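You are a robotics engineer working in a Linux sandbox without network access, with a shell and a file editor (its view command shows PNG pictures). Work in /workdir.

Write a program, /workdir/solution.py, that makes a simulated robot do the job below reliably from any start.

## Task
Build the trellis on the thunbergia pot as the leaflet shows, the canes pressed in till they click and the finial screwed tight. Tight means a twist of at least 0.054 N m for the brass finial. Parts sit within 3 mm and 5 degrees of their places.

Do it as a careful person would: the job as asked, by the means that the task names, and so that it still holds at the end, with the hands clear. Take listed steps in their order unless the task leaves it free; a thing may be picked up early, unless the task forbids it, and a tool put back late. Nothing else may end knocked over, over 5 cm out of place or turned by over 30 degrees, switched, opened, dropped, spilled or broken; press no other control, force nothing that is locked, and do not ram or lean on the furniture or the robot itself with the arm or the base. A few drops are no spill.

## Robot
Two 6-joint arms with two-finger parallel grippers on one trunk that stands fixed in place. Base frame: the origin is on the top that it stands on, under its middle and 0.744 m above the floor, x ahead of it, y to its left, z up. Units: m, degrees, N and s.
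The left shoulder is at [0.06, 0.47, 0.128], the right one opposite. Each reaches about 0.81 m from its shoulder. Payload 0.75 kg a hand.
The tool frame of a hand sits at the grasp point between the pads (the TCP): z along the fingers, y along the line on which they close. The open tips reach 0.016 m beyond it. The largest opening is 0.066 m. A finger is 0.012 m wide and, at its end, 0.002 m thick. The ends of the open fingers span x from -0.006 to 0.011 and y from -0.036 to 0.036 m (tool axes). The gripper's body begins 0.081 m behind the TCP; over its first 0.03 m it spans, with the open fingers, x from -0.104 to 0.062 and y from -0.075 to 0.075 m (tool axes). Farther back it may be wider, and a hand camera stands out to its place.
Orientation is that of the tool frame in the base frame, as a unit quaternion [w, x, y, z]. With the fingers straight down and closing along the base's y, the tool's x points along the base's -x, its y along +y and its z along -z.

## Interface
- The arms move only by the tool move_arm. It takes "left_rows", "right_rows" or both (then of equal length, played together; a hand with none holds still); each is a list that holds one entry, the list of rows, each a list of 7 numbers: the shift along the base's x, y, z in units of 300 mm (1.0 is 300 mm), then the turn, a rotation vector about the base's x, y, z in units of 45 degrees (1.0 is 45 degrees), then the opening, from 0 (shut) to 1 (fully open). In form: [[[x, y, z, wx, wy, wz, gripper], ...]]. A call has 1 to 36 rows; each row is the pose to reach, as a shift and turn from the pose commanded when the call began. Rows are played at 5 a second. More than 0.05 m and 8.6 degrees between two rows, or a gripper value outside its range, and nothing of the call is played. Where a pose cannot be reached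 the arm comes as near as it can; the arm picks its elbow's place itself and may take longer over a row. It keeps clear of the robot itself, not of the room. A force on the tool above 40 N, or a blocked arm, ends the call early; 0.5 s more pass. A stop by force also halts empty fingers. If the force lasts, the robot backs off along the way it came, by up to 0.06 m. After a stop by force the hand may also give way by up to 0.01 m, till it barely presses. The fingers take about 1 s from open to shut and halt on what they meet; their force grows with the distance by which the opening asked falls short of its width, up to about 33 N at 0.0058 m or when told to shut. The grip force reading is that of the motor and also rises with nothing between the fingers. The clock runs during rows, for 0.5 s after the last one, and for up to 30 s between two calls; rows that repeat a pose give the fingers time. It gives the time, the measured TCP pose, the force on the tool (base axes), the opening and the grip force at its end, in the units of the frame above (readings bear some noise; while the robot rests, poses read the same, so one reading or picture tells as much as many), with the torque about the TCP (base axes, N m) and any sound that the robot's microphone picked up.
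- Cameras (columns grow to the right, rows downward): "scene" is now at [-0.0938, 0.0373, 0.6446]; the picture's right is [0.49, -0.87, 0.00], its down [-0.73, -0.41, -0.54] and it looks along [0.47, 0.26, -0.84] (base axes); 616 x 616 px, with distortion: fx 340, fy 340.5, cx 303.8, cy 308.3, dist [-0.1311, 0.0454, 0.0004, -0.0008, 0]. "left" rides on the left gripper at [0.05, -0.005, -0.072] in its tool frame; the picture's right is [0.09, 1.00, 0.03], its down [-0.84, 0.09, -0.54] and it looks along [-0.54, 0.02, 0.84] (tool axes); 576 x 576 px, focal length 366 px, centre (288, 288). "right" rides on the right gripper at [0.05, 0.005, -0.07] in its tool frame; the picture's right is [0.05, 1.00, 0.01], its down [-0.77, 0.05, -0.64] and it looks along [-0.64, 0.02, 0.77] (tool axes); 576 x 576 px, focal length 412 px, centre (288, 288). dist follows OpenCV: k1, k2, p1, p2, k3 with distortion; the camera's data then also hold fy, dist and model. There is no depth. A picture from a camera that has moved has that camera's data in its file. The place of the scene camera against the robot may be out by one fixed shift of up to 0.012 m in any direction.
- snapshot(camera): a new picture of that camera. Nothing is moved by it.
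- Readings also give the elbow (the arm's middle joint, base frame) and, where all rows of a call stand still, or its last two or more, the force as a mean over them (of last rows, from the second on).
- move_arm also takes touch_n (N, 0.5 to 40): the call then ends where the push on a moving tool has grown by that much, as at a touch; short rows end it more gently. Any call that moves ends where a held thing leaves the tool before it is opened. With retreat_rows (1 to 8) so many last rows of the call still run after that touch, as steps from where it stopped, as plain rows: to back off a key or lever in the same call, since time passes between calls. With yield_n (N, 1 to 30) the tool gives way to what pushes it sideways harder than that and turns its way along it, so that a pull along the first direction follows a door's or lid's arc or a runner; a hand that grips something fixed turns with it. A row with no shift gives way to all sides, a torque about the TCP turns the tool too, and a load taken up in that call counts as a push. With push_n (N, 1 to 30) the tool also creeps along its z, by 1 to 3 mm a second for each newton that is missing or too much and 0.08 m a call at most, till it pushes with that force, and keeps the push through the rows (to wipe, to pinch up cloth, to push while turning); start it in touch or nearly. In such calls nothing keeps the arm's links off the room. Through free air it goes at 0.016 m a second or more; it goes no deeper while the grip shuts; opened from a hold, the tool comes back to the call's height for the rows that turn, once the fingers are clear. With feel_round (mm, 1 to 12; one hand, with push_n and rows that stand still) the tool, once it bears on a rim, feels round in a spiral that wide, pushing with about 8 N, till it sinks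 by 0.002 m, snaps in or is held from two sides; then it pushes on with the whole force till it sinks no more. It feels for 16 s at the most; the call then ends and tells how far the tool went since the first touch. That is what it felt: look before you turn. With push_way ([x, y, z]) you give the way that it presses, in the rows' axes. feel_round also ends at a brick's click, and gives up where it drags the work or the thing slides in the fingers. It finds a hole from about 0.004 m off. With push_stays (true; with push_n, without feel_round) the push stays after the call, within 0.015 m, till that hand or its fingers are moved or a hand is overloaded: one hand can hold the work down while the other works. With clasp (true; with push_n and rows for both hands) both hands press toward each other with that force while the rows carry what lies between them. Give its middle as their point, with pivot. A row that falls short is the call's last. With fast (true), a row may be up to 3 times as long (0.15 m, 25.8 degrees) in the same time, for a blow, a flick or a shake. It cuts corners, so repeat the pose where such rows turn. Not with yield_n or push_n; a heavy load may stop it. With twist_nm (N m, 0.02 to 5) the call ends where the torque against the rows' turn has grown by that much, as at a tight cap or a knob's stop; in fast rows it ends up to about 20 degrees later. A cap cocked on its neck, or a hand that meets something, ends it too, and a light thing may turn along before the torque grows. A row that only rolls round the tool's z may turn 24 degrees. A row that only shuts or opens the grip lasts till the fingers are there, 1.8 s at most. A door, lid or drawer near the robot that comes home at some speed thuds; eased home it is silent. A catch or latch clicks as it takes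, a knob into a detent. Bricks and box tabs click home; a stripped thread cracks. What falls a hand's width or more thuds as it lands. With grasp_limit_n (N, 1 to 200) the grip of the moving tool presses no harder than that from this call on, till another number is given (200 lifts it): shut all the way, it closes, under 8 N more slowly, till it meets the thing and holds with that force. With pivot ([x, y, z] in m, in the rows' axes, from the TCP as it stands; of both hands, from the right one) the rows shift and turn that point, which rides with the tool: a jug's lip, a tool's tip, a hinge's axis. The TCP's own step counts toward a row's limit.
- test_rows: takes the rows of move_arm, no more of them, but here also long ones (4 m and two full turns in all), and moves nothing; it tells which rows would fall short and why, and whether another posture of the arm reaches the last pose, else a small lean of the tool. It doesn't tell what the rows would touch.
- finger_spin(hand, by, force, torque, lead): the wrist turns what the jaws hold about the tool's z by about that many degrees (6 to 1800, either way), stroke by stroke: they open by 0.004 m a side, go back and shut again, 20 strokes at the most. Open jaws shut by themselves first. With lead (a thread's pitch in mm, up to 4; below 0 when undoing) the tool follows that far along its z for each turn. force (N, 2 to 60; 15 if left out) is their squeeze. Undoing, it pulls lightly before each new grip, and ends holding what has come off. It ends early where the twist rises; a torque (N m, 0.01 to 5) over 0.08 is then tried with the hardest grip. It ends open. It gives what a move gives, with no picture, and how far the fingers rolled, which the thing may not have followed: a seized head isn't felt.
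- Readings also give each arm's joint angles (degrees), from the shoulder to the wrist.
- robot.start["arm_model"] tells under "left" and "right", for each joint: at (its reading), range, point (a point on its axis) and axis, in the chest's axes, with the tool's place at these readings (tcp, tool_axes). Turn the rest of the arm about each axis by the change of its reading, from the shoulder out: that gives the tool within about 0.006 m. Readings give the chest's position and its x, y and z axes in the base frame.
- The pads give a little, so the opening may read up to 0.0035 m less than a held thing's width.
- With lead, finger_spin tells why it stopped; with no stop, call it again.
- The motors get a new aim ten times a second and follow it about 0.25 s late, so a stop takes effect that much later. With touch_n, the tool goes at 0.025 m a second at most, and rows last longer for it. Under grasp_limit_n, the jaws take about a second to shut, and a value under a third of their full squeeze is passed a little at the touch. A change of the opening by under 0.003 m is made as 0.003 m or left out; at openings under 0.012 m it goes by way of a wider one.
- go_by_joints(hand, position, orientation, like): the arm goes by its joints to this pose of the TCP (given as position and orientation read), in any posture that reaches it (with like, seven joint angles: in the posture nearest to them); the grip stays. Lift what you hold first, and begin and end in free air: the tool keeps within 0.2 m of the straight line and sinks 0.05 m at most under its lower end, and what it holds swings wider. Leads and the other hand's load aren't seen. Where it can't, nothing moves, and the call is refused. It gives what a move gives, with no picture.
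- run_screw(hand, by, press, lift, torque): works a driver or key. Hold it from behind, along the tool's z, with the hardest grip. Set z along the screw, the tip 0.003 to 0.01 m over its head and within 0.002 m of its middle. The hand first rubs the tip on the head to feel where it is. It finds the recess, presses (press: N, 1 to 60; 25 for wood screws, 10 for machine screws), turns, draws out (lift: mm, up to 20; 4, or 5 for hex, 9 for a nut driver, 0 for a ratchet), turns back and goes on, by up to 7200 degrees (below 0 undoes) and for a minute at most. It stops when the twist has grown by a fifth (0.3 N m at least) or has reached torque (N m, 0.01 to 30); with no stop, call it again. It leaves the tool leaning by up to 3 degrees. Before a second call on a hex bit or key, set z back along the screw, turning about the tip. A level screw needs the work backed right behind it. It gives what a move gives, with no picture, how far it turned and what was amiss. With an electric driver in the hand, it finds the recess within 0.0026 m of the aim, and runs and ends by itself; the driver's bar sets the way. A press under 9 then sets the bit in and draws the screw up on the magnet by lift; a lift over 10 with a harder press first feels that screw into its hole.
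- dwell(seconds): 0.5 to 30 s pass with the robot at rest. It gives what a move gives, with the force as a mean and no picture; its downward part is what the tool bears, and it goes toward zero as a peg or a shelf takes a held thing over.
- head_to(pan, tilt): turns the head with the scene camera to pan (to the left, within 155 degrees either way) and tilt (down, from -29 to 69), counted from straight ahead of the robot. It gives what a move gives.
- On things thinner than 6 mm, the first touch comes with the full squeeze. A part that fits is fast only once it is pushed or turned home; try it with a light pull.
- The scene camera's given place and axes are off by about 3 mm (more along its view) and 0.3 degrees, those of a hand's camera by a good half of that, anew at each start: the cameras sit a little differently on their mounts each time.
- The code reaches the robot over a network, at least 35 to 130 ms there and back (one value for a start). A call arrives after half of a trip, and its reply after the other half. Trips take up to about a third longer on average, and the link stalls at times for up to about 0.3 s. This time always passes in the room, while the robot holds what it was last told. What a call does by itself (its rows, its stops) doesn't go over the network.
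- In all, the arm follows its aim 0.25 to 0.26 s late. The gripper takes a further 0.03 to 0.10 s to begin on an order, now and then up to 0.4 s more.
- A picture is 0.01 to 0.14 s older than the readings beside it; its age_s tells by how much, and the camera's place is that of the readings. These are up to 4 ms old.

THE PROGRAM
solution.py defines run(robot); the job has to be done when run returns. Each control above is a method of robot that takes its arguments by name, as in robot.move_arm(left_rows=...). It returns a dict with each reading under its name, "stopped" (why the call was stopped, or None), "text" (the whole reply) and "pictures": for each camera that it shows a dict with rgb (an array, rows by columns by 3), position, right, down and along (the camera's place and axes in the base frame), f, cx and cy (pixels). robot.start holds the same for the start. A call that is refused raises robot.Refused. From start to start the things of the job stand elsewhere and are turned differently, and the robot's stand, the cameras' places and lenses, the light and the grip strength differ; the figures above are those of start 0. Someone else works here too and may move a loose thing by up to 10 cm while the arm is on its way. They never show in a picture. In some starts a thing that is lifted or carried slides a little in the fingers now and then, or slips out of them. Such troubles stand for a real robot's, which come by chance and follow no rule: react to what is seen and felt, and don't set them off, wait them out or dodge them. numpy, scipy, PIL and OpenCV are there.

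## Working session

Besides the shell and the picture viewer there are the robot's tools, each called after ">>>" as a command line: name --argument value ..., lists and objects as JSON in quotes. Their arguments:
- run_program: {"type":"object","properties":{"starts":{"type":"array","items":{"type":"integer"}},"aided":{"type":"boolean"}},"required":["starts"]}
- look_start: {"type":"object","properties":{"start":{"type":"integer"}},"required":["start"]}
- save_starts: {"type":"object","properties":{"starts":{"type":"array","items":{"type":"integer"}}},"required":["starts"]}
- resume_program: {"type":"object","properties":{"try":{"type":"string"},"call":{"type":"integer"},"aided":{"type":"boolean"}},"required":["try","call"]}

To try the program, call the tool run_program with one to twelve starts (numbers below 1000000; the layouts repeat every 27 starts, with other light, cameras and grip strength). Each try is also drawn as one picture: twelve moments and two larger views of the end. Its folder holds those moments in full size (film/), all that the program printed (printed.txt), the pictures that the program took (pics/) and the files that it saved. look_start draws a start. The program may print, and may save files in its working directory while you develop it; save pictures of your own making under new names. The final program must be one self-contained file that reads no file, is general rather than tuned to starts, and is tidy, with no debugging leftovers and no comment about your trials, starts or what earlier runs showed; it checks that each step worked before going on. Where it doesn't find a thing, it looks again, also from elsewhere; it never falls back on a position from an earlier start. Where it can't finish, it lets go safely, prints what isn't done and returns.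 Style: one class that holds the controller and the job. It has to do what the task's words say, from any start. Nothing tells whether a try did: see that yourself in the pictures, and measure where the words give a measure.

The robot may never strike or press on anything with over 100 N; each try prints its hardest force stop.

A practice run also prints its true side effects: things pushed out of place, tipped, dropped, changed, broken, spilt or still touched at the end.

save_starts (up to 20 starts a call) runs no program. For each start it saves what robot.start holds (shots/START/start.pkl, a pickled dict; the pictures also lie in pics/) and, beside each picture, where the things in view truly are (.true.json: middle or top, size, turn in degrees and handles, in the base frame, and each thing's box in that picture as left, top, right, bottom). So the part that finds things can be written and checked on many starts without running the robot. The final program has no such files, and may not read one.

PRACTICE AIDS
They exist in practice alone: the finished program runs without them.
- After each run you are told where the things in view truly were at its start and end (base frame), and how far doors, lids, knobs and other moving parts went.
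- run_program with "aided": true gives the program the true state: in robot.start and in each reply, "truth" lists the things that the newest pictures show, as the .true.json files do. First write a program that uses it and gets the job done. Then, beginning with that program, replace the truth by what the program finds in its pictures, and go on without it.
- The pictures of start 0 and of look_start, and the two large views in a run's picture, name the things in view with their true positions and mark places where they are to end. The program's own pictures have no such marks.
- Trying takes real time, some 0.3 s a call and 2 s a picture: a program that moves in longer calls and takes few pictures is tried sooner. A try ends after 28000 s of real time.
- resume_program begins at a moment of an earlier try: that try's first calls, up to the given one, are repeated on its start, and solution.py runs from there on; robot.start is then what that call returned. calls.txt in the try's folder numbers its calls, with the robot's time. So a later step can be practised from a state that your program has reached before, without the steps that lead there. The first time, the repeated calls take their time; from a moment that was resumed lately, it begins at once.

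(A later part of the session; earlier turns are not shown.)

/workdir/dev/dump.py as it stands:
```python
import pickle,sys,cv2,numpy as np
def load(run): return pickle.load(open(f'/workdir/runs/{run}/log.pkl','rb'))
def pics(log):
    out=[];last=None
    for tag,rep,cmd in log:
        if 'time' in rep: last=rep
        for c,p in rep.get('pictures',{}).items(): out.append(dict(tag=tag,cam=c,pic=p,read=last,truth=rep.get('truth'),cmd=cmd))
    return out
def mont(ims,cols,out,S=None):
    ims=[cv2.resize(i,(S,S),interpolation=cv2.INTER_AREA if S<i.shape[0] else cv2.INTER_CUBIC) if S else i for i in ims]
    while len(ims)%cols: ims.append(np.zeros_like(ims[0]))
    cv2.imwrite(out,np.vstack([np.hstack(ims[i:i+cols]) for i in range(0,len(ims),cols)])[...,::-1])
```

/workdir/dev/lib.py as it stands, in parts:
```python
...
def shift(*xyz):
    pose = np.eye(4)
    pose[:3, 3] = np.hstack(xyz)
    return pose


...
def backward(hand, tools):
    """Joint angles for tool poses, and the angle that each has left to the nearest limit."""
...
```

View /workdir/dev/m0.png

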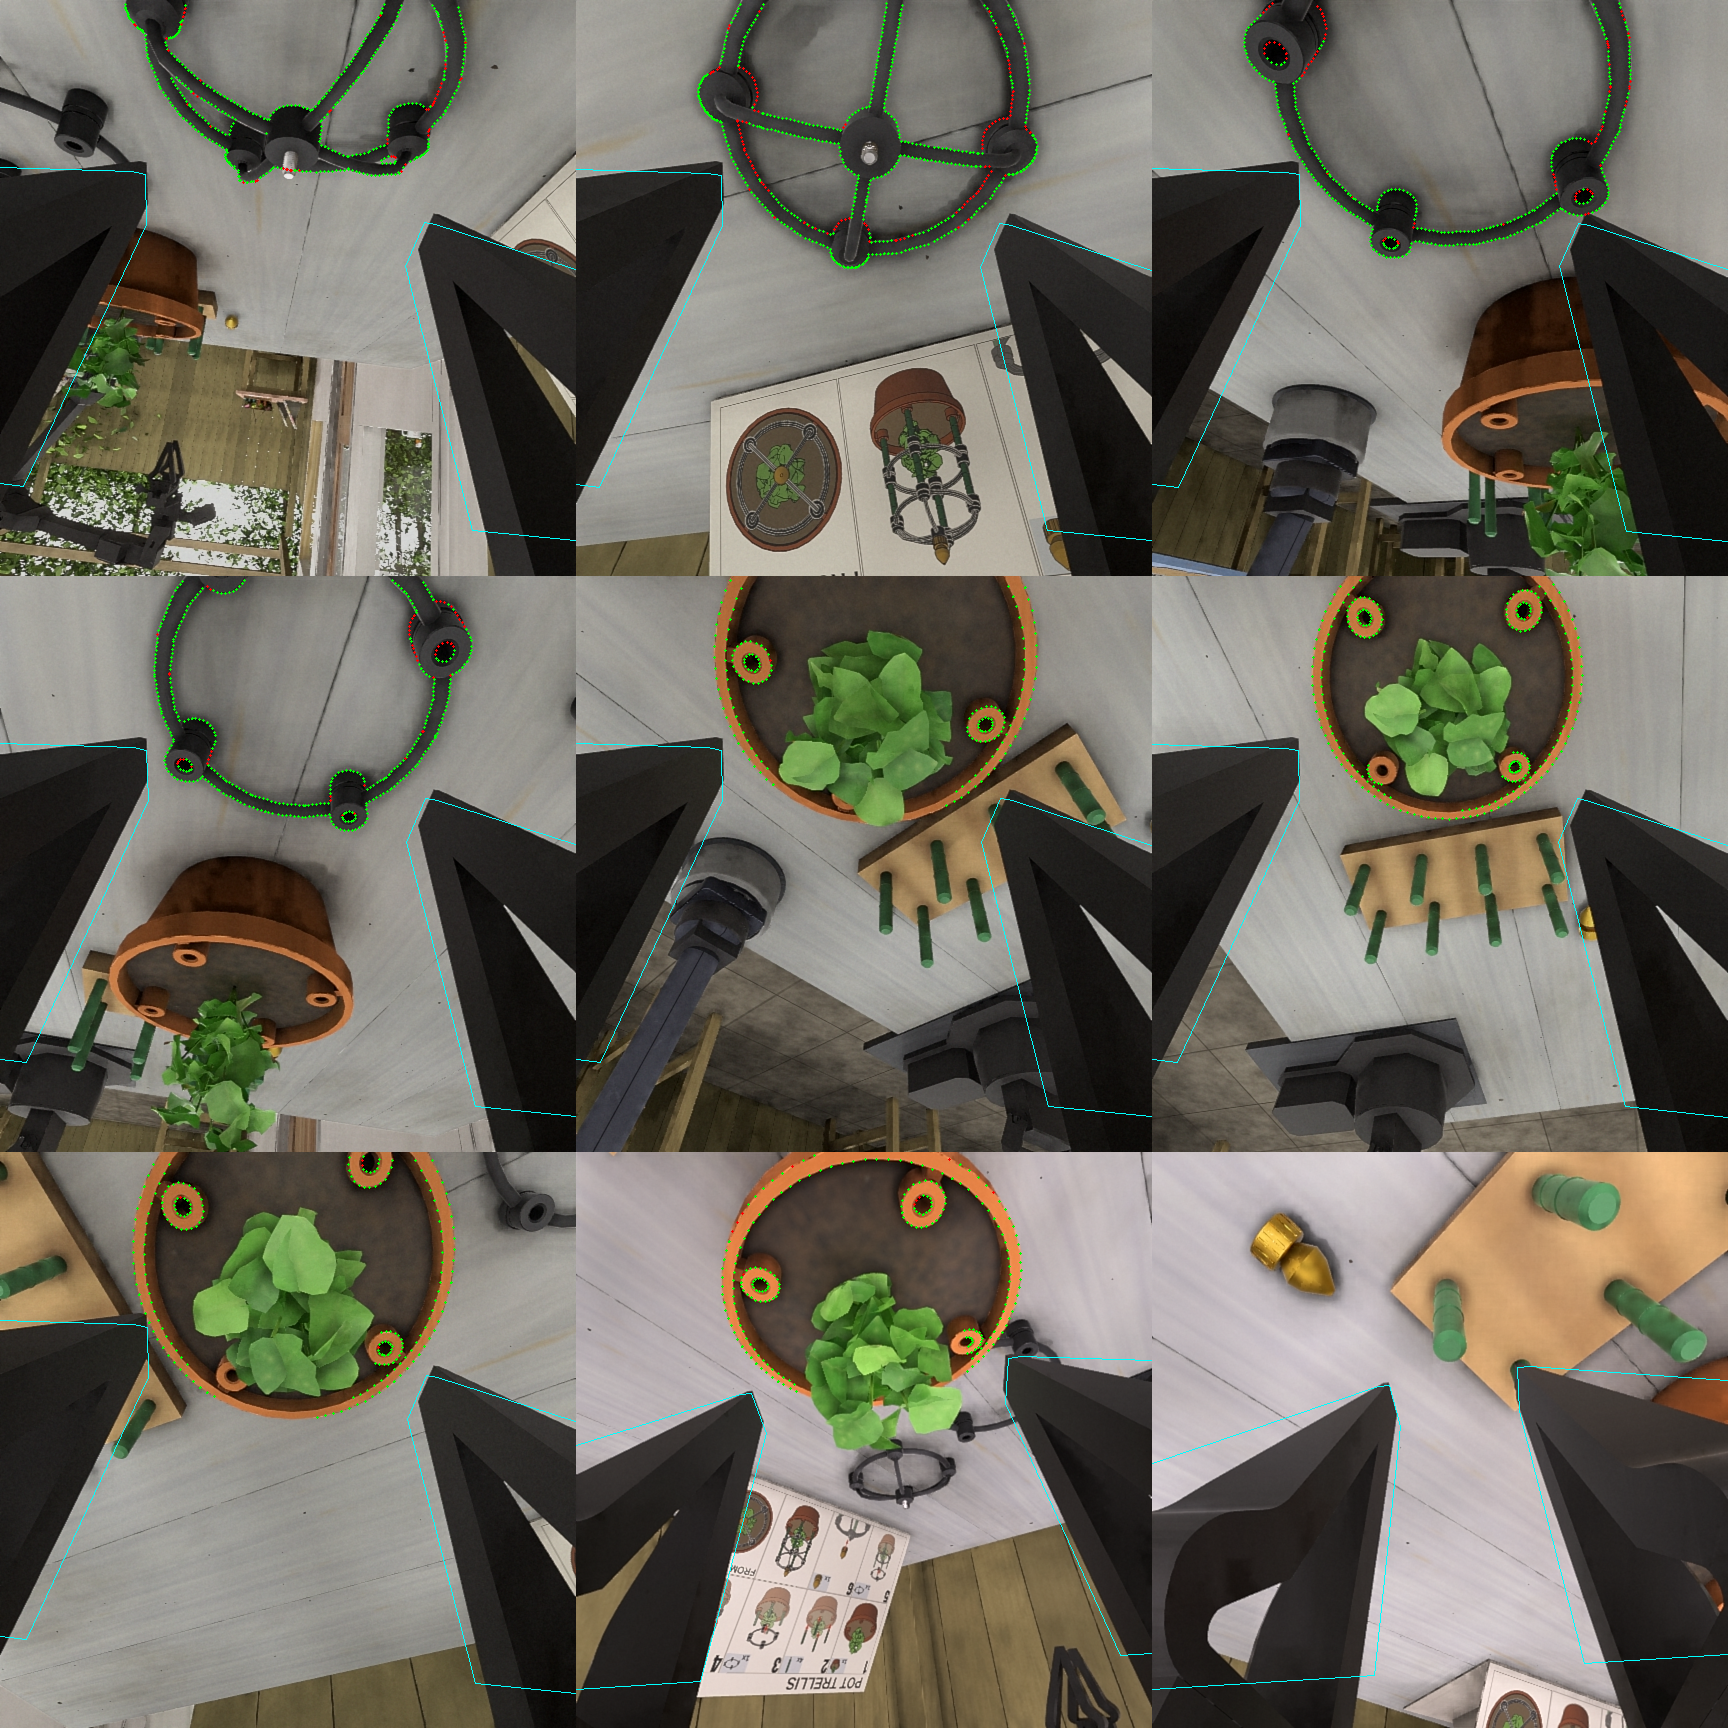

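```bash
cd /workdir/dev; cat > t8.py <<'EOF'
from dump import *; from lib import *
np.set_printoptions(linewidth=200,suppress=True,precision=2)
def pose_of(rd,h):
    q=rd[h+'_orientation']; T=shift(rd[h+'_position']); T[:3,:3]=Rotation.from_quat([*q[1:],q[0]]).as_matrix(); return T
for run in ('005_start23',):
  log=load(run); prev={}
  for tag,rep,cmd in log:
    if 'time' not in rep: continue
    for h in HANDS:
        T=shift(cmd[h][0]); T[:3,:3]=cmd[h][1]
        qc=np.degrees(backward(h,T)[0][0]); qr=np.degrees(backward(h,pose_of(rep,h))[0][0])
        if h in prev and abs(qc-prev[h]).max()>0.01: print(h[0],'dq',(qc-prev[h]).round(0),'off',qc-qr,'chk',abs(qr-np.delete(rep[h+'_joint angles'],2)).max().round(2))
        prev[h]=qc
print(log[0][1]['text']); print(log[0][1].keys()); print({k:v for k,v in pics(log)[0]['pic'].items() if k!='rgb'})
EOF
python3 t8.py | cut -c1-400 | tail -90
```

```text
l dq [ -65.  -21.   40.   34.  -10. -158.] off [ 0.42 -0.74  1.65  0.08 -2.84 -0.94] chk 0.15
l dq [  0.   5.  14.   1. -16. -11.] off [ 0.45 -0.1   1.83  0.61 -3.18 -0.89] chk 0.1
l dq [ 23. -10.  -3. -30.  -3.  62.] off [ 0.92 -1.23  0.61 -1.24 -1.85  1.2 ] chk 0.16
l dq [-15. -13.  35.  42. -35. -27.] off [ 0.87 -0.61  1.31  0.61 -3.47 -0.3 ] chk 0.25
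l dq [ 21.  21. -39. -47.  37.  74.] off [ 0.8   0.8   0.05 -1.12 -1.03  1.12] chk 0.12
l dq [  2. -27.  54. -95. -73. 106.] off [  1.94   1.33   0.68 -86.09   0.61  87.41] chk 0.87
l dq [ 10.  17. -43.  81.  63. -29.] off [-0.47  1.72 -1.04  0.3   0.1   0.28] chk 0.15
l dq [-4.  6. -7.  5.  5. 13.] off [-0.38  1.49 -0.99  0.63 -0.07  0.3 ] chk 0.09
l dq [  0.  -3. -17.   0.  19.  -3.] off [-0.17 -1.17  0.07  0.56 -0.08 -0.02] chk 0.11
l dq [  11.  -18.   21.   20.   -2. -166.] off [ 1.05 -1.02  1.94 -0.69 -2.83  0.19] chk 0.09
l dq [  0.   5.  18.   1. -23.  -5.] off [ 0.73  0.25  1.82 -0.21 -3.37  0.37] chk 0.13
l dq [-8. -3. -1.  4.  5. -5.] off [ 0.41 -1.03  0.74  0.   -2.68 -0.1 ] chk 0.11
l dq [ 22.   3.  -7. -19.   7.  62.] off [ 0.99  0.88  0.4  -1.17 -1.77  1.44] chk 0.08
l dq [-11. -11.  11.   9. -10. -13.] off [ 1.17 -0.5   1.51 -1.28 -2.82  1.28] chk 0.19
l dq [ 10.  16. -11.  -7.   7.  50.] off [ 0.87  1.38 -0.03 -1.03 -1.23  1.21] chk 0.08
l dq [ 18. -16.  14. -14.  -9.  65.] off [ 0.04  0.57  0.55 -0.21 -0.97  0.54] chk 0.13
l dq [ 4. 12. -5. -6.  2. 37.] off [-0.59  1.79 -0.57  0.44 -1.09 -0.09] chk 0.12
l dq [  0.  -6. -20.   2.  24.  -9.] off [-0.67 -0.24 -0.25  0.82 -0.47 -0.04] chk 0.09
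l dq [ -10.   37.  -49.   21.   10. -178.] off [ 0.56 -1.23  2.73 -0.86 -3.2  -0.12] chk 0.1
l dq [-18.  -0.  -2.  19.   4. -10.] off [ 0.13 -1.61  3.48 -0.76 -3.58 -1.22] chk 0.14
l dq [ 17.   0.  -5. -19.   2.  20.] off [ 0.44 -1.43  3.16 -1.2  -3.23  0.14] chk 0.14
l dq [-11.  -9.  25.  17. -19.  -7.] off [ 0.2  -2.44  2.25 -0.68 -2.91 -0.64] chk 0.09
l dq [-9. -6.  8.  8. -2. -3.] off [ 0.29 -2.11  2.13 -0.46 -2.91 -0.55] chk 0.12
l dq [ 19.   8. -14. -21.   6.  23.] off [ 0.44 -0.36  1.61 -1.   -2.57  0.19] chk 0.13
l dq [  7.  15. -35. -11.  27.   9.] off [ 0.69 -3.16  6.52 -1.27 -4.5   0.42] chk 0.22
l dq [-19. -27.  47.  22. -32. -12.] off [ 0.33 -2.18  2.24 -0.64 -2.75 -0.21] chk 0.16
l dq [  2.  -2.  14.   5. -16.   1.] off [ 0.67 -1.63  1.37 -0.95 -2.47  0.62] chk 0.12
l dq [ 10.   3.  -7. -14.   5.  29.] off [ 0.56 -0.09  1.03 -1.03 -1.73  0.79] chk 0.07
l dq [  1. -10.  10.  -1.  -6.  13.] off [ 0.87 -1.33  1.21 -1.49 -1.68  1.4 ] chk 0.15
l dq [  6.   4. -13.  -7.  14.  22.] off [ 0.81  0.52  0.42 -1.2  -0.67  1.22] chk 0.15
l dq [  1.  16. -26.  -0.  21.  14.] off [ 0.57 -0.01  0.87 -0.81 -0.73  0.41] chk 0.11
l dq [-1.  7. -2.  2. -2. 15.] off [ 0.11  0.62 -0.24 -0.22 -0.59  0.17] chk 0.12
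l dq [-1.  3. -4.  1.  3.  0.] off [ 0.13  0.77 -0.5  -0.38  0.02  0.47] chk 0.14
l dq [ 18. -28.  48. -26. -40.  28.] off [ 0.03 -0.78  0.67 -0.33 -0.66  0.99] chk 0.11
l dq [ -4.   4. -11.   9.  10.  -8.] off [-0.23  0.9  -0.21 -0.2  -0.29  0.64] chk 0.21
l dq [-11.  21. -41.  16.  33.  -3.] off [-0.22  0.45  0.49  0.31 -0.36  0.12] chk 0.15
l dq [ -4.   9. -15.   5.  10.   6.] off [-0.26 -0.16  1.37  0.34 -0.84 -0.04] chk 0.1
l dq [ 12. -15.  30. -15. -22.  18.] off [ 0.02 -1.34  0.98  0.02 -0.73  0.59] chk 0.15
l dq [-10.   7. -11.  12.   7.   3.] off [-0.25  0.67 -0.36  0.61  0.09  0.22] chk 0.27
l dq [ 2. -2.  7. -4. -6.  7.] off [ 0.04 -1.29  0.91  0.44 -0.79  0.44] chk 0.17
l dq [ 0.  0. -1. -0.  1. -0.] off [-0.11 -1.02  0.15  0.47 -0.42  0.29] chk 0.11
l dq [-67. -43.  48.   1.  -5. -82.] off [ 0.83 -0.32  1.15 -0.92 -1.19  0.63] chk 0.17
r dq [ 76.  59. -62. -19.  -8.  55.] off [ 0.    0.67 -1.36 -0.01  0.48 -0.31] chk 0.13
r dq [ 0. -1.  3. -0. -3.  1.] off [-0.01  0.28 -0.9   0.06  0.6  -0.07] chk 0.17
r dq [ -4.  -7.   4.   9.  -0. -24.] off [-0.32 -2.05  0.38  0.22  0.29 -0.22] chk 0.06
r dq [ -0.  -9.  19.  -2. -18.  -5.] off [-0.16 -1.71  0.04 -0.19 -0.13 -0.05] chk 0.14
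r dq [ -5.   1.  -5.   9.   5. -21.] off [ 0.07 -0.94 -0.66 -0.69  0.42  0.22] chk 0.11
r dq [ -3.  15. -21.   4.  14. -10.] off [-0.08  0.48 -1.09 -0.29  0.7   0.04] chk 0.13
r dq [ -3.   2. -19.   3.  20. -15.] off [ 0.04 -0.72  1.08 -0.69 -0.67 -0.37] chk 0.21
r dq [-10.  -9.  34.  17. -31. -42.] off [ 0.15 -2.13  0.58 -0.56 -1.17 -0.32] chk 0.16
r dq [-11.  -9.  10.  11.   1. -14.] off [ 0.16 -2.4   0.99 -0.56 -1.02 -0.05] chk 0.08
r dq [ 5.  6. -7. -4.  1.  4.] off [ 0.51 -0.24 -0.1  -0.94 -0.88  0.33] chk 0.13
r dq [  1.  13. -32.  -5.  24.  -2.] off [ 0.37 -1.07  1.67 -1.02 -1.67 -0.77] chk 0.17
r dq [-14. -22.  40. -18.  -9. 136.] off [-0.5  -1.08  0.19  0.52  0.25  0.22] chk 0.12
r dq [  0.   8.  24.   0. -33.  -2.] off [-0.06  0.83 -0.08  0.84 -0.51 -0.55] chk 0.24
r dq [  7.  -4.   6. -14.  -8.  -2.] off [ 0.18 -1.01 -0.03 -0.33 -0.3   0.12] chk 0.15
r dq [ -4.  -6.   1.  12.   1. -72.] off [ 0.31 -0.51 -1.12 -0.81  0.17  0.92] chk 0.18
r dq [  1.   9.  -7.  -0.   5. -27.] off [ 0.48  0.74 -0.76 -1.15 -0.31  0.9 ] chk 0.15
r dq [-14.  -6.  14.  36. -12. -58.] off [ 0.32 -1.36  0.58  0.18 -1.46 -0.04] chk 0.1
r dq [ -0.   1.  -8. -11.  13.  -7.] off [ 0.42 -0.12  0.01 -0.49 -1.55  0.08] chk 0.16
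r dq [  0.  -9. -23.  -4.  29.  13.] off [ 0.32 -2.47  0.53 -0.9  -1.1   0.44] chk 0.11
r dq [ 24.   8.   6. -22. -12.  86.] off [ 0.26  0.54 -0.52 -0.69  0.17  0.59] chk 0.14
r dq [  0.   4.   7.   0. -11.  -0.] off [ 0.32  0.83 -0.23 -0.63 -0.2   0.49] chk 0.21
r dq [ 0. -4. -7.  0. 11.  0.] off [ 0.26 -1.19 -1.02 -0.74  0.39  0.62] chk 0.07
r dq [  8.  -0. -25.   6.  -4. -11.] off [ 0.3   0.14 -0.61 -0.58 -0.14  0.24] chk 0.18
l dq [ 46.  13.  -7.  26. -38. -43.] off [ 0.9  -0.25  1.05 -1.19 -2.24  0.46] chk 0.17
time: 2.2
left_position: [0.3417, 0.0926, 0.2413]
left_orientation: [-0.005, 0.001, 1.0, 0.007]
left_ft_force: [-1.9, 1.6, -1.2]
left_torque: [-0.08, -0.03, -0.04]
left_opening: 0.066
left_gripper_force: 0.0
left_joint angles: [53.3, 25.4, 0.0, 51.6, 0.0, 104.0, 53.2]
left_elbow: [0.1691, 0.324, 0.3739]
right_position: [0.2537, -0.4493, 0.2543]
right_orientation: [-0.001, -0.001, 1.0, 0.004]
right_ft_force: [3.2, 0.1, 1.5]
right_torque: [0.0, -0.14, -0.01]
right_opening: 0.066
right_gripper_force: 0.0
right_joint angles: [5.6, -30.8, 0.0, 113.6, 0.5, 97.3, 5.5]
right_elbow: [-0.042, -0.4801, 0.416]
right joints allow a turn about the tool's z of: [170.0, -180.0]
chest position: [0.0001, -0.0001, 0.128]
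chest axes: [[1.0, 0.0, 0.0], [0.0, 1.0, 0.0], [0.0, 0.0, 1.0]]
head pan, tilt: [8.9, 58.9]
dict_keys(['stopped', 'text', 'time', 'left_position', 'left_orientation', 'left_ft_force', 'left_torque', 'left_opening', 'left_gripper_force', 'left_joint angles', 'left_elbow', 'right_position', 'right_orientation', 'right_ft_force', 'right_torque', 'right_opening', 'right_gripper_force', 'right_joint angles', 'right_elbow', "right joints allow a turn about the tool's z of", 'chest position', '
{'position': array([0.42, 0.52, 0.16]), 'right': array([ 0.99,  0.08, -0.14]), 'down': array([ 0.16, -0.29,  0.94]), 'along': array([ 0.04, -0.95, -0.3 ]), 'f': 416.4, 'cx': 288.0, 'cy': 288.0, 'age_s': 0.076}
```

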